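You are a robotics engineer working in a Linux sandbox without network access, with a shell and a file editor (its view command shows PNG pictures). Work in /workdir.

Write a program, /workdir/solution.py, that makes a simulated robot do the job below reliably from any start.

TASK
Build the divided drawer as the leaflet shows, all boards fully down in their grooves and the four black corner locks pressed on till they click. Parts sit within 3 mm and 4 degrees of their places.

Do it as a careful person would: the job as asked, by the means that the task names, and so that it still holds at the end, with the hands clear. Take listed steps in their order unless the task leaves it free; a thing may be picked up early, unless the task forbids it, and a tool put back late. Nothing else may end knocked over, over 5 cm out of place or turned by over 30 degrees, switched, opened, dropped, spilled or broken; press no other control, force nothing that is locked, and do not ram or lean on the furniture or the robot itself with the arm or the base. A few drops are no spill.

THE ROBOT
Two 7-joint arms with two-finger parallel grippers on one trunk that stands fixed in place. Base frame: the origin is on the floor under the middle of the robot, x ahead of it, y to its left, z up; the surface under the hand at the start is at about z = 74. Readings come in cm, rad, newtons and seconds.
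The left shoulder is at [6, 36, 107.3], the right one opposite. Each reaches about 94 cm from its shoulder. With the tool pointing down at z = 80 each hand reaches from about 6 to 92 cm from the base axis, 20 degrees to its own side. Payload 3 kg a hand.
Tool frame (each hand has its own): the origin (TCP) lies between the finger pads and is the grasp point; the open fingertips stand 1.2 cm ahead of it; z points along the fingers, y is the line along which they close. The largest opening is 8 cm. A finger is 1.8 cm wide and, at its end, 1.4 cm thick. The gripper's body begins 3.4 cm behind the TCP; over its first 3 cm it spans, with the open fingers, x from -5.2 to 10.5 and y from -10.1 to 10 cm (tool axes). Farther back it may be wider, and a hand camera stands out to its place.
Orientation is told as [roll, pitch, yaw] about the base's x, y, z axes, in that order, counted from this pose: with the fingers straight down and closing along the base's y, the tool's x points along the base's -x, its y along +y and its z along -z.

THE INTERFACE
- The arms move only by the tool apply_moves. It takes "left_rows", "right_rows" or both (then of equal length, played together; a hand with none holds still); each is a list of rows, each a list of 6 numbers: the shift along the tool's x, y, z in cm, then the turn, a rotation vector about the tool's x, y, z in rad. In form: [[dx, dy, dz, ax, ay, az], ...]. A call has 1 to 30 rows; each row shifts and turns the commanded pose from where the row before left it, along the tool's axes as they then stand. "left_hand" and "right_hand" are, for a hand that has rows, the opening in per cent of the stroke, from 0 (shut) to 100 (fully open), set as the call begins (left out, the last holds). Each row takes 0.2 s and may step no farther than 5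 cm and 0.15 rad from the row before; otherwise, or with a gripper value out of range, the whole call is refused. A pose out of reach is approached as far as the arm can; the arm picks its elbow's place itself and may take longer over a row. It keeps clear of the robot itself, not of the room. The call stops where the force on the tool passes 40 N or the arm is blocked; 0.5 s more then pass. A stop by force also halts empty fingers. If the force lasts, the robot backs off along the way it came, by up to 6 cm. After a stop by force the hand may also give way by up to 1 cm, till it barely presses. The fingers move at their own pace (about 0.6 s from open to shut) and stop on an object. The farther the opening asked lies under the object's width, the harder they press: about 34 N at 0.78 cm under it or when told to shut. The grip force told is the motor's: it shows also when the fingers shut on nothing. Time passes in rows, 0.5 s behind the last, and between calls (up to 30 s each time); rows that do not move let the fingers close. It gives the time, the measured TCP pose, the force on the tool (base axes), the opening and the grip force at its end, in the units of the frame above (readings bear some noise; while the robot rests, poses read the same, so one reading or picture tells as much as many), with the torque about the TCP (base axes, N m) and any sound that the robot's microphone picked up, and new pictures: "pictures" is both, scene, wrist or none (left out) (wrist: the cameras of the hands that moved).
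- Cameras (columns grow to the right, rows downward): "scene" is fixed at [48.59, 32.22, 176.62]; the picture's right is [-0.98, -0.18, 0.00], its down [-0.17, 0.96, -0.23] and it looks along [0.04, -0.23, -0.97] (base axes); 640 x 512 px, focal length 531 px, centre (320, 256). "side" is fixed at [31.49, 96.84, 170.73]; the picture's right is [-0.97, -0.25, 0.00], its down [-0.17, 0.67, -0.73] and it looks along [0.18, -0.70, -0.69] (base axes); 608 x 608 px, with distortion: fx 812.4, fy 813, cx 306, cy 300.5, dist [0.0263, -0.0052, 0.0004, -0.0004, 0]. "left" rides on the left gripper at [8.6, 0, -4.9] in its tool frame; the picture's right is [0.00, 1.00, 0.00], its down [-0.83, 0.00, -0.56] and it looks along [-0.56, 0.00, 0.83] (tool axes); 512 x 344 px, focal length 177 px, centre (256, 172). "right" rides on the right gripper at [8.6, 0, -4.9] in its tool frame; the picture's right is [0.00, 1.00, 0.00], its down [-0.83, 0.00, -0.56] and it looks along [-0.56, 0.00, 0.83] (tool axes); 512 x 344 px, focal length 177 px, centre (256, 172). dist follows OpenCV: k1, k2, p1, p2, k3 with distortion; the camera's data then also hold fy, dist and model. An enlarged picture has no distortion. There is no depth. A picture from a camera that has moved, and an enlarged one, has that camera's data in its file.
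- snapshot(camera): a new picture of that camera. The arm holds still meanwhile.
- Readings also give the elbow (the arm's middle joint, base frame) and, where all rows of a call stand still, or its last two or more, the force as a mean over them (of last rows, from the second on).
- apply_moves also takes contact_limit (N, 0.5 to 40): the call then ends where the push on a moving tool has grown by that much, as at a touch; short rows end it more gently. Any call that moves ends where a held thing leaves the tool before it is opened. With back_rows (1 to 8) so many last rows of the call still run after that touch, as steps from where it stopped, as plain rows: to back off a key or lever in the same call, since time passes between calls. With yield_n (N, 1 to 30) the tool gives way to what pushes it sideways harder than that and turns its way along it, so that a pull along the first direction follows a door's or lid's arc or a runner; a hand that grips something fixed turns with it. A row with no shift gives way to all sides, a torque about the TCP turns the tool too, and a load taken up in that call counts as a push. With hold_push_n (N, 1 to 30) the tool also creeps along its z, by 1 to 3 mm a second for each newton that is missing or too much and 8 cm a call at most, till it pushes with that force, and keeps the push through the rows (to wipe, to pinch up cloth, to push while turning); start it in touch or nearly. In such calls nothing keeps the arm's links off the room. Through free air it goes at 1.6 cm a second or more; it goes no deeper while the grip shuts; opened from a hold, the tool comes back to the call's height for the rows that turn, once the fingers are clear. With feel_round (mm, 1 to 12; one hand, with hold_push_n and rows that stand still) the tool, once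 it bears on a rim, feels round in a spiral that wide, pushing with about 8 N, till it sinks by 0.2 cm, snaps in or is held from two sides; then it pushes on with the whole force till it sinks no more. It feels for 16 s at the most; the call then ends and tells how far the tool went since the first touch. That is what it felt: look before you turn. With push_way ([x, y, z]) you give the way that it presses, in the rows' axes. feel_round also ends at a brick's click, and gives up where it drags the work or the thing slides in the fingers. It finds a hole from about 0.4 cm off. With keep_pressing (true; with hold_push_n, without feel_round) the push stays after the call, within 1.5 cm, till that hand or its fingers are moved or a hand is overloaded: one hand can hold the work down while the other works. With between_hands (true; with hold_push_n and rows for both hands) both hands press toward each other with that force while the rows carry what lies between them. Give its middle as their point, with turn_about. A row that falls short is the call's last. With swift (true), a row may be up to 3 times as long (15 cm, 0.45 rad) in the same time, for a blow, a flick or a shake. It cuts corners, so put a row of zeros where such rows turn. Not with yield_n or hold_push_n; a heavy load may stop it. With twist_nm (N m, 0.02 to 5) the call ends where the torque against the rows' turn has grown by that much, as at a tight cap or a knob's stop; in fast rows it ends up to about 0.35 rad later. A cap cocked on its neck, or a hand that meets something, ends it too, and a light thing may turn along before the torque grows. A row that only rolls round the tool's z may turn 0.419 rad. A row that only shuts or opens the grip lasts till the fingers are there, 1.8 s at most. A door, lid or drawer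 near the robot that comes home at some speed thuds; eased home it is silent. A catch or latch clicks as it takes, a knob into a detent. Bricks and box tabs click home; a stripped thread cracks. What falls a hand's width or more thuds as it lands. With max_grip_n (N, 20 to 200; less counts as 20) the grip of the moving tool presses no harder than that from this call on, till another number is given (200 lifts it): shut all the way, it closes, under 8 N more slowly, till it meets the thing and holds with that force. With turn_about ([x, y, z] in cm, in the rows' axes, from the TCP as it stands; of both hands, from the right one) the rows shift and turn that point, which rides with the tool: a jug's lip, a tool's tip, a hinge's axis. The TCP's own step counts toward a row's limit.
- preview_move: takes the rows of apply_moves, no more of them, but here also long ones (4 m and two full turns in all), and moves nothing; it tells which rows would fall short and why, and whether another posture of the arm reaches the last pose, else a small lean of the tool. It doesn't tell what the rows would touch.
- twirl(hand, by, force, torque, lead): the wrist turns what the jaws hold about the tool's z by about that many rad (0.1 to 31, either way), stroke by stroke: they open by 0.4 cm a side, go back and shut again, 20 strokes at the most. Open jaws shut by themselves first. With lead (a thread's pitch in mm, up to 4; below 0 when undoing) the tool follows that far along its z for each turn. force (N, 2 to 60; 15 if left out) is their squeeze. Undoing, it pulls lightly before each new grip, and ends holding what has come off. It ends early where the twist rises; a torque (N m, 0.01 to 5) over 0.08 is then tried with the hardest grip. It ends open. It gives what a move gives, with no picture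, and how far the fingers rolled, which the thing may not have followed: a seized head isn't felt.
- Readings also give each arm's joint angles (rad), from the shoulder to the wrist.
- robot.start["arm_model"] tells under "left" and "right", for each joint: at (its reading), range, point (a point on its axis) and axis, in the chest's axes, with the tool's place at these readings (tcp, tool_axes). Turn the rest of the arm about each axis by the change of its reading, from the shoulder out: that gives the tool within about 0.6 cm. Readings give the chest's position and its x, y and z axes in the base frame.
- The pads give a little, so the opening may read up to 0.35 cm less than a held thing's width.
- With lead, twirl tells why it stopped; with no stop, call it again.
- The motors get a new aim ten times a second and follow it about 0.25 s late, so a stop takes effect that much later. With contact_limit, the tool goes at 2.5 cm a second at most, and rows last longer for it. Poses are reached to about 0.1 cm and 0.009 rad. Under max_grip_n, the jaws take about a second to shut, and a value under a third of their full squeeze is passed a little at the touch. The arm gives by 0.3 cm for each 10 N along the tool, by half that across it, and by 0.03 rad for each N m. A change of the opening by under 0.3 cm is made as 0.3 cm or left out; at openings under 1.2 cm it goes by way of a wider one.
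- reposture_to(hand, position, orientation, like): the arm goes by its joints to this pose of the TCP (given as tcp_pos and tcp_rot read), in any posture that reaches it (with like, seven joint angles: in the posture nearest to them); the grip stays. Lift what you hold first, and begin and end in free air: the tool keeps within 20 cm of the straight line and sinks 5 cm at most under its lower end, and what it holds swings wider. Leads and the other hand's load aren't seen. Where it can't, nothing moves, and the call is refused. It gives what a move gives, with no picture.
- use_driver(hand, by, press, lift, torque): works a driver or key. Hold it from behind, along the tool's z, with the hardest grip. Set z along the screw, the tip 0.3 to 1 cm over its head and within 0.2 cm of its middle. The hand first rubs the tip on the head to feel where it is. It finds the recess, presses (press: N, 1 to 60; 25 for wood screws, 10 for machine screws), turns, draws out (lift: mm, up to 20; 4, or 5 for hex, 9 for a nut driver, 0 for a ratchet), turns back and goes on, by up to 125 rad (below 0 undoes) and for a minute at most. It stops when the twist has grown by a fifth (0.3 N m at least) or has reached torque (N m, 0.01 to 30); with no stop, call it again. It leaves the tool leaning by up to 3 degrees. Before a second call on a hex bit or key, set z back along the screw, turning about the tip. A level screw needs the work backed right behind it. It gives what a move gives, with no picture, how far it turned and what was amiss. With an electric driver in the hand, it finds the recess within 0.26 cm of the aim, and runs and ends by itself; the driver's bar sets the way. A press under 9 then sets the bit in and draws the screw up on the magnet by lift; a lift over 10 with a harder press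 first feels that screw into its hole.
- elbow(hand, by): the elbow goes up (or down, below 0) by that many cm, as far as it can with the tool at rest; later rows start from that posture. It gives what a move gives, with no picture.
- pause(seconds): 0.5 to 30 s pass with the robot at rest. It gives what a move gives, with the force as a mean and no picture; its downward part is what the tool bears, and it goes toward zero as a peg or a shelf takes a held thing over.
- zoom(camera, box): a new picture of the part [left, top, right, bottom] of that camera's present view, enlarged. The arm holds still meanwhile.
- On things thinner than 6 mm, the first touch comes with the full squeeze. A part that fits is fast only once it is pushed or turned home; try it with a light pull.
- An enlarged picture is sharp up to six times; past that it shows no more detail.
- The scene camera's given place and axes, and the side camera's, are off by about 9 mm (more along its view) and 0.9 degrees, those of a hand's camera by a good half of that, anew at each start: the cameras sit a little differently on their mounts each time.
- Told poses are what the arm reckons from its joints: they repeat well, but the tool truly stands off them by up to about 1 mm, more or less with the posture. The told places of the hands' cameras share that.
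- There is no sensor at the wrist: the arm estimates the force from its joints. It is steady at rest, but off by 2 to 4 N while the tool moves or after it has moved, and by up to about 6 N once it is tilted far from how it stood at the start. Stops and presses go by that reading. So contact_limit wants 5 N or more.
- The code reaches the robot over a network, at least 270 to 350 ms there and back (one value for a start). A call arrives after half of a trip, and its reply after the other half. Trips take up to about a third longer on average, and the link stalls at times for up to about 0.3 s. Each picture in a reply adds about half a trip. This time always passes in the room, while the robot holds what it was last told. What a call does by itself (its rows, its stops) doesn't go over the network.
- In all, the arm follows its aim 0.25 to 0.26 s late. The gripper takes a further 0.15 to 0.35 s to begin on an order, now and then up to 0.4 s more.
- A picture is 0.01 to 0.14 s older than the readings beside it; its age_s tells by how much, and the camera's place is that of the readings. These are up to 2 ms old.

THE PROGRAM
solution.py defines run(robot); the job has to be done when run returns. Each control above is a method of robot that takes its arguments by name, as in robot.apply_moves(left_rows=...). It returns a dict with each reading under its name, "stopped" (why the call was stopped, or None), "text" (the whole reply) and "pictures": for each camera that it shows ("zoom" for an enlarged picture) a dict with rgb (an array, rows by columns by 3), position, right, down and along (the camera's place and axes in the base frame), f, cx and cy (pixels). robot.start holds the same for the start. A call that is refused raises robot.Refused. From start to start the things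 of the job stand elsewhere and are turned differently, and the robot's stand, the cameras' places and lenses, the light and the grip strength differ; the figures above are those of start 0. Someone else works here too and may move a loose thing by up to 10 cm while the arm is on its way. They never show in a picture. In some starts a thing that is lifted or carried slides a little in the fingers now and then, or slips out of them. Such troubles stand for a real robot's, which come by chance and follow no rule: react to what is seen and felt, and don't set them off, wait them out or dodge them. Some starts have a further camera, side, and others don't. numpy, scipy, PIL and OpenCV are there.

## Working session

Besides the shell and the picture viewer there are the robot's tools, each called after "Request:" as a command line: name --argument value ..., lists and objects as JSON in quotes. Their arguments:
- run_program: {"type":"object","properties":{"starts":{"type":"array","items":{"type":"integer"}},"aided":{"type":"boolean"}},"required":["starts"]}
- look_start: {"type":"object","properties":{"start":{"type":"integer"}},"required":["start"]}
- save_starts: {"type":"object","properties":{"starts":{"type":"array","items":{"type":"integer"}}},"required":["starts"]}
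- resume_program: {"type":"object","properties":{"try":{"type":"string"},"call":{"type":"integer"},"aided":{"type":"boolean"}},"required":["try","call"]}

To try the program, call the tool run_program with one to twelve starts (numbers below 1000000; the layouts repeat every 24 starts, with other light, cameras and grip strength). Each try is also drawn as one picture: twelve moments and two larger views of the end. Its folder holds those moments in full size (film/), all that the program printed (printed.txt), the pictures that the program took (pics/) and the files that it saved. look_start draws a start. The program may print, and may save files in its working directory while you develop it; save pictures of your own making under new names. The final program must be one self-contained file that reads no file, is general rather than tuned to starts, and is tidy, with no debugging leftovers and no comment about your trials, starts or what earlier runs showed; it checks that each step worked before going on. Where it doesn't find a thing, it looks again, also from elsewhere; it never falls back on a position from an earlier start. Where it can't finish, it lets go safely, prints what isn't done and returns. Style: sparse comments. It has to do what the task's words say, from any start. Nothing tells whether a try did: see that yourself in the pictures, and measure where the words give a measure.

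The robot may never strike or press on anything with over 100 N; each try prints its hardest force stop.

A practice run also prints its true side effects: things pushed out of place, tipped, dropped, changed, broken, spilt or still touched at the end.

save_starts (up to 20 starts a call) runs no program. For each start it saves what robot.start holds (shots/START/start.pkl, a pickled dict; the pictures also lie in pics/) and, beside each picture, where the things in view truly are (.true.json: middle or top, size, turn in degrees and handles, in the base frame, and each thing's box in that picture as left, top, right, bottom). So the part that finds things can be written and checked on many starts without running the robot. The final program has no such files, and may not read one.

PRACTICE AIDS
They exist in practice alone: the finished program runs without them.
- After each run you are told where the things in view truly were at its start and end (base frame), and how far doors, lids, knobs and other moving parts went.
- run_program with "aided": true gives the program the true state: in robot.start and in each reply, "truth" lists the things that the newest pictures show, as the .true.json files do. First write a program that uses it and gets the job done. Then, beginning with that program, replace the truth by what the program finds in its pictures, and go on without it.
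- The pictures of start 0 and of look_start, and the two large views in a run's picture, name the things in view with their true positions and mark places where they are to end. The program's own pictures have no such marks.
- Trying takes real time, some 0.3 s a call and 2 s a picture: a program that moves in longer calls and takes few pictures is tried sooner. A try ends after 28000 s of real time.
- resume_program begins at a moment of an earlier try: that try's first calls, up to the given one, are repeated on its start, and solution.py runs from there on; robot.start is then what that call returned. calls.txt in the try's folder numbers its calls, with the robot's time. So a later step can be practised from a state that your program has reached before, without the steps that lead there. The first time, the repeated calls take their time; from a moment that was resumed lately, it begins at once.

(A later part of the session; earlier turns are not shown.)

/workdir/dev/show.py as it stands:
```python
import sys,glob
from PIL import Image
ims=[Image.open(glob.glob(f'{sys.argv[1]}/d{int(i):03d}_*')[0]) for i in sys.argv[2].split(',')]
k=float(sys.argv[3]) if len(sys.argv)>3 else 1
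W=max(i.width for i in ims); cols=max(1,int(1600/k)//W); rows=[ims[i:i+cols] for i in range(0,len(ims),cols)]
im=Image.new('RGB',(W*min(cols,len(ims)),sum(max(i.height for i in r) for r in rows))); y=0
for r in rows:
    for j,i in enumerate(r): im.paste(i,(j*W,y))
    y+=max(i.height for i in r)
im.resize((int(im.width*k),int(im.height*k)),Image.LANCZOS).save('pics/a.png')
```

Request:
run_program --starts '[0,1,3,8]' --aided true

```text
start 0: the program ran to its end; ended at 812 s after 357 calls; force stops 0; side effects: none; picture: runs/014_start0/film.png
truly, at the start (base frame, cm): drawer front middle [51.5, 36.0, 77.6], turned 180.0 degrees; drawer back middle [51.5, 30.4, 77.2], turned 180.0 degrees; long divider middle [51.5, 26.7, 76.8], turned 0.0 degrees; long divider middle [51.5, 23.3, 76.8], turned 0.0 degrees; long divider middle [51.3, -15.5, 76.8], turned 6.0 degrees; short divider middle [51.7, -19.0, 76.8], turned 6.0 degrees; short divider middle [52.0, -22.5, 76.8], turned 6.0 degrees; short divider middle [52.4, -25.9, 76.8], turned 6.0 degrees; corner lock middle [35.9, -21.5, 74.6], turned 112.0 degrees; corner lock middle [69.2, -13.1, 74.6], turned 16.0 degrees; corner lock middle [60.4, -32.3, 74.6], turned -37.0 degrees; corner lock middle [71.3, -28.9, 74.6], turned -132.0 degrees; wide board holder middle [51.5, 29.2, 74.9], turned -90.0 degrees; narrow board holder middle [51.9, -20.7, 74.9], turned -84.0 degrees; blue valve middle [63.0, -38.5, 76.7], turned -90.0 degrees; drawer base middle [53.3, 3.6, 77.4], turned -90.0 degrees
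truly, at the end (base frame, cm): drawer front middle [39.4, 3.5, 77.1], turned -90.0 degrees; drawer back middle [64.4, 3.5, 77.5], turned -90.0 degrees; long divider middle [58.2, 3.5, 77.1], turned 90.0 degrees; long divider middle [52.6, 3.5, 77.1], turned 90.0 degrees; long divider middle [47.0, 3.5, 77.1], turned 90.0 degrees; short divider middle [52.6, -3.1, 77.1], turned 0.0 degrees; short divider middle [52.6, 3.5, 77.1], turned 0.0 degrees; short divider middle [52.7, 10.2, 77.1], turned 0.0 degrees; corner lock middle [64.4, -10.5, 80.9], turned 92.0 degrees; corner lock middle [69.2, -13.1, 74.6], turned 16.0 degrees; corner lock middle [60.4, -32.3, 74.6], turned -37.0 degrees; corner lock middle [64.4, 17.5, 80.9], turned -24.0 degrees
truly, parts that move: jack crank turns from 0 (shut) to 5400 (open) degrees: -0 at the start, -0 to -0 on the way, -0 at the end; jack table slides from 0 (shut) to 300 (open) mm: -0 at the start, -0 to -0 on the way, -0 at the end
,74.00,0.00)
[297 61] pic 57 lock
[300 61] fit_lock [71.397 40.804 74.   ] 0.0 (72.68,41.53,74.00,-0.00)
[300 61] pic 58 lock
[301 62] fit_lock [64.147 40.804 74.   ] 0.0 (64.03,41.73,74.00,0.00)
[301 62] pic 59 lock
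[307 62] fit_lock [66.897 -7.696 74.   ] 0.0 (67.13,-6.46,74.00,0.00)
[307 62] pic 60 lock
[312 62] fit_lock [97.147 58.554 74.   ] 0.0 (95.65,57.05,74.00,0.00)
[312 62] pic 61 lock
[312 64] PLAN lock left (35.97,-21.55,74.00,-0.00) grasp (35.97,-21.71,75.53,90.00) tilt -0.2 stud (11.8, -14.05) (64.31,-10.74,81.74,70.00) slack 11.0 4.4
[315 65] fit_lock [ 35.968 -21.55   74.   ] 0.46 (35.96,-21.44,74.00,-0.00)
[315 65] pic 62 lock
[317 65] align 0.32 9/5,5 -2/-3,-3 slack 11.6
[318 65] guarded -2.22 went [ 0.06  0.04 -2.19] z 75.55 F [-0.14 -0.11  0.33] gap 3.81 
[323 65] track drawer True [-0.012  0.119  0.058 -0.    -0.     0.001] 1.04
[323 65] pic 63 track
[326 65] align 0.76 19/18,18 6/5,5 5/2,2 -3/-4,-4 slack 4.7
[327 65] guarded -1.6 went [ 0.09 -0.02 -1.28] z 81.92 F [-0.85  0.92  5.69] gap 2.04 
[328 65] guarded -0.25 went [ 0.    0.   -0.01] z 81.91 F [-0.79  2.4   9.36] gap 2.04 
[329 65] guarded -0.25 went [ 0.   -0.01 -0.01] z 81.9 F [-2.21  3.68 13.  ] gap 2.04 
[330 65]   ! apply_moves None ['heard: snap'] {'left_wrist_force': [-5.7, 5.7, 16.7]}
[330 65] guarded -0.25 went [-0.01  0.03 -0.09] z 81.81 F [-5.79  5.98 16.85] gap 2.04 
[333 67] PLAN lock right (71.46,-28.78,74.00,-0.00) grasp (71.61,-28.51,75.61,-120.00) tilt -0.35 stud (11.8, 14.05) (64.13,17.69,81.85,-10.00) slack 9.1 5.1
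[338 67] fit_lock [ 71.457 -28.78   74.001] 0.63 (71.35,-28.91,73.99,-0.00)
[338 67] pic 64 lock
[339 67] align 0.69 4/2,2 slack 9.6
[340 67] guarded -2.22 went [ 0.02 -0.01 -2.26] z 75.56 F [0.36 1.06 1.79] gap 3.78 
[345 68] track drawer True [-0.071 -0.079 -0.105 -0.002  0.001 -0.001] 1.0
[345 68] pic 65 track
[347 68] align 0.78 -14/-11,-11 -7/-1,-1 2/4,4 slack 5.2
[348 68] guarded -1.6 went [ 0.03  0.01 -1.21] z 81.92 F [-3.57 -2.13  8.16] gap 2.07 STOP
[349 68] guarded -0.25 went [ 0.02  0.   -0.01] z 81.91 F [-2.87 -0.85  6.39] gap 2.07 
[350 68] guarded -0.25 went [ 0.02  0.01 -0.01] z 81.9 F [-3.85 -2.01  9.74] gap 2.07 
[351 68] guarded -0.25 went [ 0.    0.   -0.01] z 81.89 F [-5.19 -3.37 13.17] gap 2.07 
[352 68]   ! apply_moves None ['heard: snap'] {'right_wrist_force': [-6.5, -5.2, 17.0]}
[352 68] guarded -0.25 went [-0.01  0.01 -0.1 ] z 81.79 F [-6.65 -5.41 17.2 ] gap 2.07 
Not done: no hand can bring a lock to its stud
[357 72] END

start 1: the program ran to its end; ended at 460 s after 229 calls; force stops 0; side effects: wj lane1 is still touched; picture: runs/014_start1/film.png
truly, at the start (base frame, cm): drawer front middle [65.6, 36.4, 77.6], turned -180.0 degrees; drawer back middle [65.6, 30.8, 77.2], turned -180.0 degrees; long divider middle [65.6, 27.1, 76.8], turned 0.0 degrees; long divider middle [65.6, 23.7, 76.8], turned 0.0 degrees; long divider middle [61.8, -15.5, 76.8], turned -4.0 degrees; short divider middle [61.6, -19.0, 76.8], turned -4.0 degrees; short divider middle [61.4, -22.4, 76.8], turned -4.0 degrees; short divider middle [61.2, -25.9, 76.8], turned -4.0 degrees; corner lock middle [44.5, -23.5, 74.6], turned -20.0 degrees; corner lock middle [74.0, -31.8, 74.6], turned 89.0 degrees; corner lock middle [80.9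, -17.5, 74.6], turned -122.0 degrees; corner lock middle [84.9, -11.0, 74.6], turned 97.0 degrees; narrow board holder middle [61.5, -20.7, 74.9], turned -94.0 degrees; blue valve middle [73.0, -38.5, 76.7], turned -90.0 degrees; drawer base middle [63.3, 3.6, 77.4], turned -90.0 degrees; wide board holder middle [65.6, 29.6, 74.9], turned -90.0 degrees
truly, at the end (base frame, cm): drawer front middle [49.4, 3.7, 77.1], turned -90.0 degrees; drawer back middle [74.4, 3.6, 77.5], turned -90.0 degrees; long divider middle [68.2, 3.6, 77.1], turned 90.0 degrees; long divider middle [62.6, 3.7, 77.1], turned -90.0 degrees; long divider middle [57.0, 3.7, 77.1], turned 90.0 degrees; short divider middle [62.6, -2.9, 77.1], turned 0.0 degrees; short divider middle [10.7, 65.6, 111.5], turned -112.0 degrees; short divider middle [61.2, -25.9, 76.8], turned -4.0 degrees; corner lock middle [44.5, -23.5, 74.6], turned -20.0 degrees; corner lock middle [74.0, -31.8, 74.6], turned 89.0 degrees; corner lock middle [80.9, -17.5, 74.6], turned -122.0 degrees; corner lock middle [84.9, -11.0, 74.6], turned 97.0 degrees
truly, parts that move: jack crank turns from 0 (shut) to 5400 (open) degrees: -0 at the start, -0 to -0 on the way, -0 at the end
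181 52] gauge 0.306 [-0.001 -0.027  0.038  0.    -0.02  -0.001] 0.78 gap 0.59
[181 52] pic 24 gauge
[181 53] track drawer True [ 0.011  0.013 -0.003  0.001  0.    -0.   ] 1.0
[181 53] pic 25 track
[184 53] align 0.96 3/-8,-15 -7/-11,3 9/1,-7 1/8,0 slack 12.4
[185 53] guarded -2.3 went [ 0.04  0.   -2.2 ] z 82.84 F [-0.53  1.86  0.56] gap 0.59 
[187 53] gauge 0.299 [-0.002 -0.031  0.056  0.    -0.019 -0.   ] 0.4 gap 0.59
[188 53] guarded -5.03 went [-0.15 -0.09 -1.07] z 81.77 F [ 1.   0.4 -1.8] gap 0.59 STOP
[192 53] gauge 2.651 [-0.478  0.007 -0.335 -0.001 -0.178  0.003] 0.69 gap 0.59
[192 53] pic 26 gauge
[192 54] track drawer True [ 0.004  0.002 -0.004 -0.001  0.    -0.   ] 1.02
[192 54] pic 27 track
[195 54] gauge 0.217 [-0.001  0.046  0.053 -0.     0.012 -0.   ] 0.79 gap 0.59
[195 54] track drawer True [-0.03   0.028 -0.036  0.001  0.001  0.   ] 1.02
[195 54] pic 28 track
[200 54] align 0.26 0/-1,1 5/-1,1 5/-1,1 -3/5,7 -2/-11,-9 1/-2,0 slack 11.8
[201 54] guarded -2.3 went [-0.06 -0.05 -2.19] z 83.25 F [-0.53 -0.07  1.33] gap 0.59 
[203 55] gauge 0.966 [-0.    -0.021  0.278  0.    -0.053 -0.001] 0.82 gap 0.59
[203 55] pic 29 gauge
[207 55] gauge 0.099 [-0.004 -0.005 -0.036  0.    -0.005  0.   ] 0.81 gap 0.59
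[207 55] track drawer True [ 0.011  0.001 -0.004  0.     0.001 -0.   ] 1.01
[207 55] pic 30 track
[207 55] align 0.89 3/2,-3 slack 11.7
[208 55] guarded -2.3 went [ 0.01 -0.07 -2.22] z 83.01 F [1.14 0.09 2.98] gap 0.59 
[210 56] gauge 0.969 [-0.001  0.023  0.129 -0.    -0.065 -0.   ] 0.8 gap 0.59
[210 56] pic 31 gauge
[214 56] gauge 0.192 [ 0.01  -0.011 -0.069  0.    -0.009  0.001] 0.79 gap 0.59
[214 56] track drawer True [-0.009 -0.01   0.026  0.001  0.    -0.   ] 1.02
[214 56] pic 32 track
[215 56] align 0.39 4/0,-2 1/1,-3 slack 11.6
[216 56] guarded -2.3 went [ 0.   -0.04 -2.17] z 83.07 F [-0.04 -0.23  0.37] gap 0.59 
[218 56] gauge 1.829 [-1.042 -0.005 -0.252 -0.001 -0.1    0.   ] 0.59 gap 0.59
[218 56] pic 33 gauge
[222 57] gauge 0.061 [ 0.054 -0.017  0.008  0.    -0.001  0.   ] 0.55 gap 0.59
[222 57] track drawer True [-0.008 -0.014  0.016  0.001 -0.     0.   ] 1.04
[222 57] pic 34 track
[222 57] align 0.93 3/2,7 slack 10.3
[223 57] guarded -2.3 went [ 0.05 -0.07 -2.14] z 83.31 F [-1.36 -1.35  3.72] gap 0.59 
[225 57] gauge 0.218 [-0.018 -0.009  0.109  0.     0.008 -0.   ] 0.11 gap 0.59
[226 57] guarded -5.06 went [-0.08 -0.01 -1.  ] z 82.31 F [ 1.4 -0.9 -0.3] gap 0.59 STOP
Not done: the short divider doesn't go into its grooves
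[229 57] END

start 3: the program ran to its end; ended at 542 s after 271 calls; force stops 0; side effects: wj lane2 is still touched; picture: runs/014_start3/film.png
truly, at the start (base frame, cm): drawer front middle [44.0, -0.3, 77.6], turned -180.0 degrees; drawer back middle [44.0, -5.9, 77.2], turned -180.0 degrees; long divider middle [44.0, -9.6, 76.8], turned 0.0 degrees; long divider middle [44.0, -13.0, 76.8], turned 0.0 degrees; long divider middle [46.5, -51.4, 76.8], turned 0.0 degrees; short divider middle [46.5, -54.9, 76.8], turned 0.0 degrees; short divider middle [46.5, -58.4, 76.8], turned 0.0 degrees; short divider middle [46.5, -61.9, 76.8], turned 0.0 degrees; corner lock middle [28.4, -52.4, 74.6], turned 29.0 degrees; corner lock middle [36.7, -68.0, 74.6], turned -113.0 degrees; corner lock middle [29.4, -37.1, 74.6], turned -32.0 degrees; corner lock middle [68.6, -56.6, 74.6], turned 15.0 degrees; drawer base middle [48.3, -31.4, 77.4], turned -90.0 degrees; narrow board holder middle [46.5, -56.6, 74.9], turned -90.0 degrees; drawer leaflet middle [75.3, -25.9, 87.3], turned -85.0 degrees; wide board holder middle [44.0, -7.1, 74.9], turned -90.0 degrees
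truly, at the end (base frame, cm): drawer front middle [34.3, -31.3, 77.1], turned -90.0 degrees; drawer back middle [59.3, -31.3, 77.5], turned -90.0 degrees; long divider middle [53.0, -31.3, 77.1], turned -90.0 degrees; long divider middle [47.5, -31.2, 77.1], turned -90.0 degrees; long divider middle [41.8, -31.2, 77.1], turned 90.0 degrees; short divider middle [47.4, -37.9, 77.1], turned 0.0 degrees; short divider middle [47.4, -31.3, 77.1], turned 0.0 degrees; short divider middle [12.9, -71.9, 111.0], turned -69.0 degrees; corner lock middle [28.4, -52.4, 74.6], turned 29.0 degrees; corner lock middle [36.7, -68.0, 74.6], turned -113.0 degrees; corner lock middle [29.4, -37.1, 74.6], turned -32.0 degrees; corner lock middle [68.6, -56.6, 74.6], turned 15.0 degrees
3 -0.034 -0.131  0.    -0.042 -0.005] 0.53 gap 0.6
[222 58] pic 28 gauge
[222 59] track drawer True [-0.003 -0.019 -0.013 -0.     0.    -0.   ] 0.98
[222 59] pic 29 track
[227 59] align 0.43 2/1,9 -4/-8,1 -4/-8,1 5/0,-10 -2/14,4 -1/-2,0 slack 12.6
[228 59] guarded -2.3 went [ 0.02 -0.01 -2.29] z 83.36 F [-0.06 -0.17 -1.02] gap 0.6 
[230 59] gauge 0.218 [ 0.003 -0.007 -0.035  0.    -0.014 -0.001] 0.55 gap 0.6
[231 59] guarded -4.87 went [-0.02  0.01 -1.67] z 81.69 F [-0.8 -0.1  1.5] gap 0.6 STOP
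[235 59] gauge 0.399 [ 0.005 -0.015 -0.087  0.    -0.024 -0.002] 0.52 gap 0.6
[235 59] pic 30 gauge
[235 60] track drawer True [ 0.032 -0.007 -0.019 -0.    -0.    -0.001] 1.0
[235 60] pic 31 track
[239 60] align 0.83 2/-5,0 -6/10,-2 4/-3,7 2/-12,-2 0/4,-7 slack 13.4
[240 60] guarded -2.3 went [-0.02  0.04 -2.37] z 83.55 F [-1.47  0.89 -0.72] gap 0.6 
[242 60] gauge 0.078 [ 0.001  0.001 -0.012 -0.    -0.005  0.001] 0.53 gap 0.6
[243 60] guarded -4.88 went [ 0.01  0.   -1.83] z 81.72 F [-0.2 -0.7 -0.3] gap 0.6 STOP
[247 60] gauge 0.293 [ 0.002 -0.001 -0.065  0.    -0.017 -0.001] 0.51 gap 0.6
[247 61] track drawer True [ 0.017  0.019 -0.006 -0.    -0.    -0.   ] 0.95
[247 61] pic 32 track
[249 61] align 0.79 -8/2,-7 9/-1,11 0/2,-6 slack 14.2
[250 61] guarded -2.3 went [-0.01  0.   -2.36] z 83.62 F [ 0.02  0.12 -0.16] gap 0.6 
[252 61] gauge 0.058 [ 0.    -0.028  0.003  0.    -0.004  0.   ] 0.52 gap 0.6
[253 61] guarded -4.84 went [-0.05 -0.01 -1.9 ] z 81.72 F [-1.2 -1.5  1.8] gap 0.6 STOP
[257 61] gauge 0.184 [ 0.001  0.032 -0.043 -0.    -0.011 -0.   ] 0.51 gap 0.6
[257 61] track drawer True [ 0.002 -0.001 -0.002 -0.     0.     0.   ] 0.95
[257 61] pic 33 track
[257 61] align 0.62 1/0,-3 slack 14.1
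[258 61] guarded -2.3 went [ 0.01  0.08 -2.38] z 83.65 F [ 0.58 -0.2  -0.62] gap 0.6 
[260 62] gauge 0.031 [ 0.     0.01   0.002 -0.    -0.002  0.   ] 0.52 gap 0.6
[261 62] guarded -4.8 went [ 0.03 -0.02 -1.9 ] z 81.75 F [-0.5 -1.4  0.8] gap 0.6 STOP
[265 62] gauge 0.101 [ 0.001  0.002 -0.014 -0.    -0.007 -0.001] 0.5 gap 0.6
[265 62] track drawer True [ 0.006  0.004  0.011 -0.    -0.001 -0.   ] 0.94
[265 62] pic 34 track
[265 62] align 0.69 -2/0,-3 slack 14.4
[266 62] guarded -2.3 went [ 0.07  0.04 -2.4 ] z 83.68 F [-0.06 -0.98 -0.35] gap 0.6 
[268 62] gauge 0.033 [ 0.    -0.026  0.01   0.    -0.001  0.   ] 0.52 gap 0.6
[269 63] guarded -4.8 went [ 0.01  0.   -1.92] z 81.76 F [ 0.1 -0.6  1.6] gap 0.6 STOP
Not done: the short divider doesn't go into its grooves
[271 63] END

start 8: the program ran to its end; ended at 458 s after 219 calls; force stops 0; side effects: wj lane1 is still touched; picture: runs/014_start8/film.png
truly, at the start (base frame, cm): drawer front middle [35.7, 29.9, 77.6], turned -136.0 degrees; drawer back middle [39.6, 25.9, 77.2], turned -136.0 degrees; long divider middle [42.2, 23.2, 76.8], turned 44.0 degrees; long divider middle [44.6, 20.8, 76.8], turned 44.0 degrees; long divider middle [70.8, -9.1, 76.8], turned 45.0 degrees; short divider middle [73.3, -11.6, 76.8], turned 45.0 degrees; short divider middle [75.8, -14.0, 76.8], turned 45.0 degrees; short divider middle [78.3, -16.5, 76.8], turned 45.0 degrees; corner lock middle [65.4, -25.8, 74.6], turned 127.0 degrees; corner lock middle [88.8, -4.8, 74.6], turned 93.0 degrees; corner lock middle [56.4, -14.9, 74.6], turned 82.0 degrees; corner lock middle [91.2, -12.0, 74.6], turned 12.0 degrees; narrow board holder middle [74.6, -12.8, 74.9], turned -45.0 degrees; wide board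 holder middle [40.5, 25.0, 74.9], turned -46.0 degrees; drawer base middle [59.9, 8.4, 77.4], turned -45.0 degrees; blue valve middle [96.6, -14.4, 76.7], turned -45.0 degrees
truly, at the end (base frame, cm): drawer front middle [50.1, -1.4, 77.1], turned -45.0 degrees; drawer back middle [67.8, 16.3, 77.5], turned -45.0 degrees; long divider middle [59.4, 7.9, 77.1], turned 135.0 degrees; long divider middle [55.5, 3.9, 77.1], turned -45.0 degrees; long divider middle [63.4, 11.9, 77.1], turned 135.0 degrees; short divider middle [64.1, 3.2, 77.1], turned 45.0 degrees; short divider middle [12.9, -71.3, 108.1], turned -68.0 degrees; short divider middle [78.3, -16.5, 76.8], turned 45.0 degrees; corner lock middle [65.4, -25.8, 74.6], turned 127.0 degrees; corner lock middle [88.8, -4.8, 74.6], turned 93.0 degrees; corner lock middle [56.4, -14.9, 74.6], turned 82.0 degrees; corner lock middle [91.2, -12.0, 74.6], turned 12.0 degrees; jack table middle [30.4, 79.9, 75.0], slid to -0.0 (shut 0.0, open 30.0)
truly, parts that move: jack table slides from 0 (shut) to 300 (open) mm: -0 at the start, -0 to -0 on the way, -0 at the end; jack crank turns from 0 (shut) to 5400 (open) degrees: -0 at the start, -0 to -0 on the way, -0 at the end
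024 -0.   ] 0.64 gap 0.49
[171 53] pic 22 gauge
[175 54] gauge 0.132 [-0.002 -0.025  0.015  0.     0.008  0.001] 0.66 gap 0.49
[175 54] track drawer True [-0.022  0.007  0.016  0.001 -0.     0.001] 0.91
[175 54] pic 23 track
[175 54] align 0.6 0/0,5 slack 11.8
[176 54] guarded -2.3 went [ 0.16  0.05 -1.93] z 83.42 F [1.89 0.58 6.61] gap 0.49 
[178 54] gauge 0.307 [-0.097  0.02   0.057 -0.     0.018 -0.001] 0.63 gap 0.49
[178 54] pic 24 gauge
[179 54] guarded -5.3 went [-0.05  0.02  0.  ] z 83.42 F [ 1.5  0.2 -0.1] gap 0.49 STOP
[183 55] gauge 0.133 [-0.041 -0.016  0.01   0.     0.009  0.   ] 0.65 gap 0.49
[183 55] track drawer True [ 0.015 -0.026 -0.014 -0.001 -0.    -0.   ] 0.89
[183 55] pic 25 track
[185 55] align 0.83 -5/-1,1 -5/-1,1 -3/-1,-1 slack 12.7
[186 55] guarded -2.3 went [ 0.13  0.07 -1.79] z 83.41 F [1.7 0.  0.6] gap 0.49 STOP
[190 56] gauge 0.329 [-0.142  0.015  0.051 -0.     0.019 -0.   ] 0.6 gap 0.49
[190 56] pic 26 gauge
[190 56] track drawer True [-0.001  0.007  0.003 -0.    -0.    -0.   ] 0.89
[190 56] pic 27 track
[193 56] align 0.42 -12/-2,1 -6/0,1 -3/-2,-2 -1/2,3 slack 13.0
[194 56] guarded -2.3 went [ 0.08  0.16 -1.75] z 83.36 F [ 1.6 -0.4  0.1] gap 0.49 STOP
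[198 57] gauge 0.198 [-0.065  0.021  0.016 -0.     0.013  0.   ] 0.58 gap 0.49
[198 57] track drawer True [-0.017  0.005 -0.014 -0.001  0.001 -0.   ] 0.88
[198 57] pic 28 track
[199 57] align 0.57 -5/4,6 1/1,-2 slack 13.0
[200 57] guarded -2.3 went [ 0.02  0.05 -1.57] z 83.38 F [ 2.1 -0.8  0.2] gap 0.49 STOP
[204 58] gauge 0.133 [-0.056 -0.024 -0.001  0.     0.009  0.001] 0.6 gap 0.49
[204 58] track drawer True [ 0.002  0.    -0.005  0.001 -0.     0.001] 0.9
[204 58] pic 29 track
[206 58] align 0.33 -3/-7,-7 -4/-6,-6 0/2,2 slack 13.3
[207 58] guarded -2.3 went [-0.04 -0.03 -1.53] z 83.41 F [ 1.7 -0.8  0.5] gap 0.51 STOP
[211 58] gauge 0.111 [-0.039  0.007 -0.004 -0.     0.008  0.   ] 0.57 gap 0.49
[211 59] track drawer True [ 0.024  0.005  0.     0.    -0.001  0.   ] 0.9
[211 59] pic 30 track
[211 59] align 0.46 -1/-2,-2 slack 13.4
[212 59] guarded -2.3 went [ 0.07  0.06 -1.62] z 83.38 F [2.5 0.2 0.9] gap 0.51 STOP
[216 60] gauge 0.1 [-0.014  0.003 -0.008 -0.     0.007  0.   ] 0.57 gap 0.49
[216 60] track drawer True [ 0.006 -0.003  0.001  0.    -0.    -0.   ] 0.89
[216 60] pic 31 track
[216 60] align 0.52 -1/0,0 slack 13.4
[217 60] guarded -2.3 went [ 0.03  0.13 -1.6 ] z 83.38 F [ 1.9 -1.6  0.2] gap 0.51 STOP
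Not done: the short divider doesn't go into its grooves
[219 60] END
```

```bash
cd /workdir; for s in 1 3 8; do echo == $s; awk '/PLAN short/{n++} n>=1' runs/014_start$s/printed.txt | grep -v " pic " | cut -c1-150 | awk -v s=$s '(s==3 && NR>=17 && NR<42) || (s!=3 && NR<32)'; done
```

```text
== 1
[118 47] PLAN short divider left holder 1 slot 1.75 hold [ 2.8 -0.   4. ] tilt 0.33 camx 1 slack 4.2 13.2
[120 47] track holder True [-0.005  0.016 -0.016 -0.    -0.     0.001] 1.15
[121 47] align 0.87 5/9,5 slack 4.5
[122 47] guarded -3.09 went [ 0.    0.04 -3.16] z 78.43 F [-1.02  1.75  1.61] gap 1.89 
[127 48] gauge 0.144 [-0.057 -0.06   0.055  0.    -0.006  0.005] 0.81 gap 0.59
[127 48] track drawer True [-0.047  0.01  -0.003 -0.001 -0.002 -0.002] 0.95
[129 48] align 0.68 -1/6,-9 -5/1,-13 1/-5,2 slack 13.0
[130 48] guarded -2.3 went [-0.01  0.01 -2.23] z 83.01 F [ 0.24  1.39 -2.67] gap 0.59 
[132 48] gauge 0.052 [0.011 0.003 0.024 0.    0.002 0.002] 0.81 gap 0.59
[133 48] guarded -4.96 went [ 0.05  0.   -4.28] z 78.73 F [-0.3  2.2 -2.9] gap 0.59 STOP
[136 48] PLAN short divider left holder 1 slot -1.75 hold [-2.8  0.   4. ] tilt 0.33 camx 1 slack 5.6 12.8
[138 49] track holder True [-0.034  0.001 -0.002 -0.001 -0.     0.   ] 1.09
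[139 49] align 0.76 6/2,-8 slack 6.1
[140 49] guarded -3.02 went [ 0.    0.   -3.01] z 78.49 F [-0.86 -1.23 -1.99] gap 1.89 
[145 49] gauge 0.124 [-0.     0.017  0.031 -0.     0.006  0.005] 0.81 gap 0.59
[145 49] track drawer True [ 0.098  0.038 -0.009 -0.    -0.     0.001] 1.0
[147 49] align 1.0 -6/1,-8 -7/3,-9 3/-3,7 slack 12.7
[148 49] guarded -2.3 went [-0.02 -0.01 -2.25] z 83.11 F [-0.23  1.51  1.14] gap 0.59 
[150 49] gauge 0.541 [-0.003 -0.017  0.226  0.    -0.024 -0.   ] 0.79 gap 0.59
[154 50] gauge 0.198 [-0.    -0.015  0.073  0.    -0.01   0.001] 0.81 gap 0.59
[154 50] track drawer True [-0.029 -0.024  0.001  0.     0.    -0.   ] 1.0
[155 50] align 0.67 5/6,-3 2/-3,4 slack 12.6
[156 50] guarded -2.3 went [-0.04 -0.03 -2.16] z 82.99 F [-0.19  0.73  0.  ] gap 0.59 
[158 50] gauge 0.404 [-0.002  0.008  0.123 -0.    -0.022  0.   ] 0.8 gap 0.59
[162 51] gauge 0.194 [-0.    -0.002  0.032  0.    -0.012 -0.   ] 0.8 gap 0.59
[162 51] track drawer True [ 0.007  0.002  0.015  0.    -0.     0.   ] 1.01
[165 51] align 0.74 -5/5,-5 8/-4,6 -7/7,-4 -1/6,-5 slack 12.6
[166 51] guarded -2.3 went [ 0.02 -0.02 -2.25] z 82.85 F [0.2  1.63 0.38] gap 0.59 
[168 51] gauge 0.443 [-0.004  0.002  0.112 -0.    -0.025 -0.001] 0.78 gap 0.59
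[172 52] gauge 0.218 [-0.001  0.014  0.021 -0.    -0.015  0.001] 0.79 gap 0.59
[172 52] track drawer True [-0.009 -0.002  0.004  0.    -0.     0.   ] 1.01
== 3
[160 54] align 0.86 -8/4,6 -3/1,3 slack 17.3
[161 54] guarded -2.3 went [ 0.   0.  -2.3] z 83.0 F [ 0.36 -1.6   0.04] gap 0.6 
[163 54] gauge 0.06 [-0.029 -0.024  0.024  0.    -0.002 -0.   ] 0.8 gap 0.6
[164 54] guarded -4.94 went [ 0.04 -0.02 -4.28] z 78.72 F [ 0.1 -1.5  0.8] gap 0.6 STOP
[167 54] PLAN short divider right holder 1 slot -5.25 hold [-2.8  0.   4. ] tilt 0.33 camx -1 slack 23.5 18.9
[169 54] track holder True [-0.017 -0.006 -0.017  0.     0.    -0.   ] 1.0
[170 54] align 0.81 2/8,8 slack 23.0
[171 54] guarded -3.02 went [ 0.04 -0.02 -3.  ] z 78.47 F [-0.73 -1.02  0.07] gap 1.9 
[176 54] gauge 0.162 [ 0.004 -0.002  0.058  0.     0.008 -0.002] 0.8 gap 0.6
[176 55] track drawer True [ 0.011 -0.024 -0.015  0.    -0.001 -0.001] 1.0
[182 55] align 0.92 3/12,16 4/2,6 5/-2,1 5/-3,0 -7/-1,3 4/9,-9 -3/-7,-4 slack 18.2
[183 55] guarded -2.3 went [ 0.07  0.03 -2.12] z 83.13 F [ 0.72 -0.71  2.82] gap 0.6 
[185 55] gauge 1.003 [ 0.524  0.007  0.131 -0.     0.055 -0.001] 0.75 gap 0.6
[189 55] gauge 0.385 [ 0.348  0.026 -0.024 -0.     0.011  0.   ] 0.78 gap 0.6
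[189 55] track drawer True [-0.007  0.012  0.009 -0.    -0.     0.001] 1.0
[193 56] align 0.97 39/-2,6 4/15,5 -8/-5,3 5/-6,2 0/8,-5 slack 15.7
[194 56] guarded -2.3 went [ 0.1   0.04 -2.12] z 82.79 F [ 3.38 -0.8   5.12] gap 0.6 
[196 56] gauge 0.785 [ 0.097 -0.038  0.112  0.     0.051 -0.   ] 0.61 gap 0.6
[200 56] gauge 0.213 [ 0.022  0.025 -0.039 -0.     0.013 -0.002] 0.59 gap 0.6
[200 56] track drawer True [-0.021 -0.006  0.011  0.001 -0.001  0.001] 0.97
[206 57] align 0.95 3/-2,-3 7/-4,17 7/-1,-2 -4/1,0 -6/0,0 5/-1,-1 -3/3,2 slack 13.9
[207 57] guarded -2.3 went [ 0.09 -0.02 -1.88] z 82.82 F [-0.3 -0.3  0.3] gap 0.6 STOP
[211 57] gauge 5.508 [-3.024 -0.036 -1.338 -0.001  0.234 -0.003] 0.57 gap 0.6
[211 57] track drawer True [ 0.015  0.019 -0.006  0.     0.     0.   ] 0.97
[214 57] gauge 0.171 [ 0.004  0.006  0.054 -0.    -0.009  0.001] 0.62 gap 0.6
== 8
[123 49] PLAN short divider right holder 1 slot 1.75 hold [-2.8  0.   4. ] tilt 0.33 camx -1 slack 4.8 6.1
[125 49] track holder True [-0.053  0.002  0.02   0.     0.001 -0.002] 1.1
[126 49] align 0.76 0/-7,-8 slack 5.2
[127 49] guarded -2.93 went [ 0.05  0.04 -2.9 ] z 78.65 F [1.54 0.25 1.03] gap 1.9 
[132 50] gauge 0.061 [-0.039  0.017  0.015 -0.     0.002  0.   ] 0.64 gap 0.61
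[132 50] track drawer True [-0.048 -0.011 -0.064 -0.003  0.    -0.   ] 1.02
[133 50] align 0.74 -3/21,5 -2/0,5 slack 6.3
[134 50] guarded -2.3 went [ 0.01  0.   -2.3 ] z 83.3 F [ 2.37  0.16 -0.26] gap 0.61 
[136 50] gauge 0.025 [0.017 0.001 0.005 0.    0.001 0.   ] 0.64 gap 0.61
[137 50] guarded -4.96 went [ 0.07  0.04 -4.34] z 78.96 F [1.2 0.7 0.5] gap 0.61 STOP
[140 50] PLAN short divider right holder 1 slot -1.75 hold [-2.8  0.   4. ] tilt 0.15 camx -1 slack 6.8 10.9
[142 51] track holder True [-0.029  0.01   0.045  0.001  0.001  0.002] 1.05
[143 51] align 0.4 -1/4,1 slack 7.1
[144 51] guarded -2.99 went [ 0.02 -0.04 -2.92] z 78.73 F [1.67 0.18 0.08] gap 1.9 
[149 51] gauge 0.029 [-0.004  0.002  0.02   0.    -0.001 -0.   ] 0.58 gap 0.51
[149 51] track drawer True [-0.015  0.005  0.026 -0.001 -0.     0.001] 0.98
[150 51] align 0.92 -7/8,1 3/2,-3 slack 11.1
[151 51] guarded -2.3 went [-0.04 -0.04 -2.26] z 83.29 F [ 1.74 -0.26  0.47] gap 0.49 
[153 52] gauge 0.353 [ 0.097  0.024 -0.061 -0.    -0.021 -0.   ] 0.65 gap 0.49
[157 52] gauge 0.206 [ 0.019 -0.017 -0.03   0.    -0.013 -0.001] 0.66 gap 0.49
[157 52] track drawer True [ 0.021 -0.01   0.008 -0.    -0.     0.   ] 0.97
[161 52] align 0.3 -6/-15,-1 -3/9,2 4/2,-5 3/-13,2 1/0,1 slack 10.4
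[162 52] guarded -2.3 went [-0.02  0.09 -2.05] z 83.74 F [2.76 1.87 3.78] gap 0.49 
[164 52] gauge 0.53 [-0.109 -0.012  0.133  0.     0.03   0.   ] 0.64 gap 0.49
[168 53] gauge 0.164 [-0.018  0.022  0.041 -0.     0.009  0.   ] 0.68 gap 0.49
[168 53] track drawer True [ 0.003  0.02  -0.018  0.     0.     0.   ] 0.96
[168 53] align 0.73 -2/-2,-2 slack 11.1
[169 53] guarded -2.3 went [ 0.03  0.03 -2.13] z 83.49 F [2.44 1.51 3.25] gap 0.49 
[171 53] gauge 0.416 [-0.071  0.014  0.092 -0.     0.024 -0.   ] 0.64 gap 0.49
[175 54] gauge 0.132 [-0.002 -0.025  0.015  0.     0.008  0.001] 0.66 gap 0.49
[175 54] track drawer True [-0.022  0.007  0.016  0.001 -0.     0.001] 0.91
```

```bash
cd /workdir; grep -E "leaflets|PLAN short" runs/014_start{1,3,8}/printed.txt | cut -c1-170; awk '/spots/{n++} n>=1' runs/014_start0/printed.txt | grep -E "spots|fit_lock|ready" | head -14 | cut -c1-170; ls runs/014_start0/*lock* | head -3; python3 dev/show.py runs/014_start0 20,21,22,23,25,62 0.75
```

```text
runs/014_start1/printed.txt:[5 9] leaflets ['(99.64,0.56,73.99,-0.27)']
runs/014_start1/printed.txt:[14 42] leaflets ['(97.84,0.74,73.99,0.17)']
runs/014_start1/printed.txt:[118 47] PLAN short divider left holder 1 slot 1.75 hold [ 2.8 -0.   4. ] tilt 0.33 camx 1 slack 4.2 13.2
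runs/014_start1/printed.txt:[136 48] PLAN short divider left holder 1 slot -1.75 hold [-2.8  0.   4. ] tilt 0.33 camx 1 slack 5.6 12.8
runs/014_start3/printed.txt:[5 9] leaflets ['(78.93,-25.74,74.00,4.38)']
runs/014_start3/printed.txt:[16 42] leaflets ['(75.20,-25.90,73.91,4.29)']
runs/014_start3/printed.txt:[133 51] PLAN short divider right holder 1 slot 1.75 hold [-2.8  0.   4. ] tilt 0.33 camx -1 slack 20.4 17.6
runs/014_start3/printed.txt:[150 53] PLAN short divider right holder 1 slot -1.75 hold [-2.8  0.   4. ] tilt 0.33 camx -1 slack 21.9 17.9
runs/014_start3/printed.txt:[167 54] PLAN short divider right holder 1 slot -5.25 hold [-2.8  0.   4. ] tilt 0.33 camx -1 slack 23.5 18.9
runs/014_start8/printed.txt:[5 9] leaflets ['(89.83,27.77,74.01,49.69)']
runs/014_start8/printed.txt:[14 41] leaflets ['(88.43,24.78,73.96,49.65)']
runs/014_start8/printed.txt:[123 49] PLAN short divider right holder 1 slot 1.75 hold [-2.8  0.   4. ] tilt 0.33 camx -1 slack 4.8 6.1
runs/014_start8/printed.txt:[140 50] PLAN short divider right holder 1 slot -1.75 hold [-2.8  0.   4. ] tilt 0.15 camx -1 slack 6.8 10.9
[162 50] spots [[2.6, 26.3], [9.1, 43.8], [-4.4, -27.4], [71.1, -28.4], [8.6, -26.9], [7.6, -46.9], [85.6, 40.8], [60.4, -31.7]]
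[166 50] fit_lock [ 2.647 26.304 74.   ] 0.07 (2.04,26.27,74.00,0.00)
[167 50] fit_lock [ 9.147 43.804 74.   ] 0.0 (10.23,43.90,74.00,0.00)
[177 53] ready right 4 0.76 [-0.352 -0.029  0.242 -0.004 -0.006  0.001] (52.61,3.50,74.01,-0.18)
[180 53] fit_lock [ -4.353 -27.446  74.   ] 0.1 (-3.14,-27.34,74.00,-0.00)
[183 53] fit_lock [ 71.147 -28.446  74.   ] 0.48 (71.46,-28.78,74.00,-0.00)
[186 53] fit_lock [  8.647 -26.946  74.   ] 0.1 (9.21,-27.90,74.00,0.00)
[187 53] fit_lock [  7.647 -46.946  74.   ] 0.0 (6.45,-45.75,74.00,0.00)
[192 54] fit_lock [85.647 40.804 74.   ] 0.2 (85.42,41.67,74.00,0.00)
[198 54] fit_lock [ 60.397 -31.696  74.   ] 0.0 (60.41,-32.32,74.00,0.00)
[200 54] spots [[70.6, -28.9], [68.6, -13.4], [59.9, -32.2], [100.9, -28.2], [35.9, -21.7], [107.1, -26.2], [87.9, -50.9], [110.4, -22.4]]
[203 54] fit_lock [ 68.647 -13.446  74.   ] 0.54 (69.19,-13.07,74.00,-0.00)
[206 55] fit_lock [100.897 -28.196  74.   ] 0.19 (102.03,-26.76,74.00,0.00)
[209 55] fit_lock [ 35.897 -21.696  74.   ] 0.57 (35.97,-21.55,74.00,-0.00)
runs/014_start0/d019_lock.jpg
runs/014_start0/d020_lock.jpg
runs/014_start0/d022_lock.jpg
```

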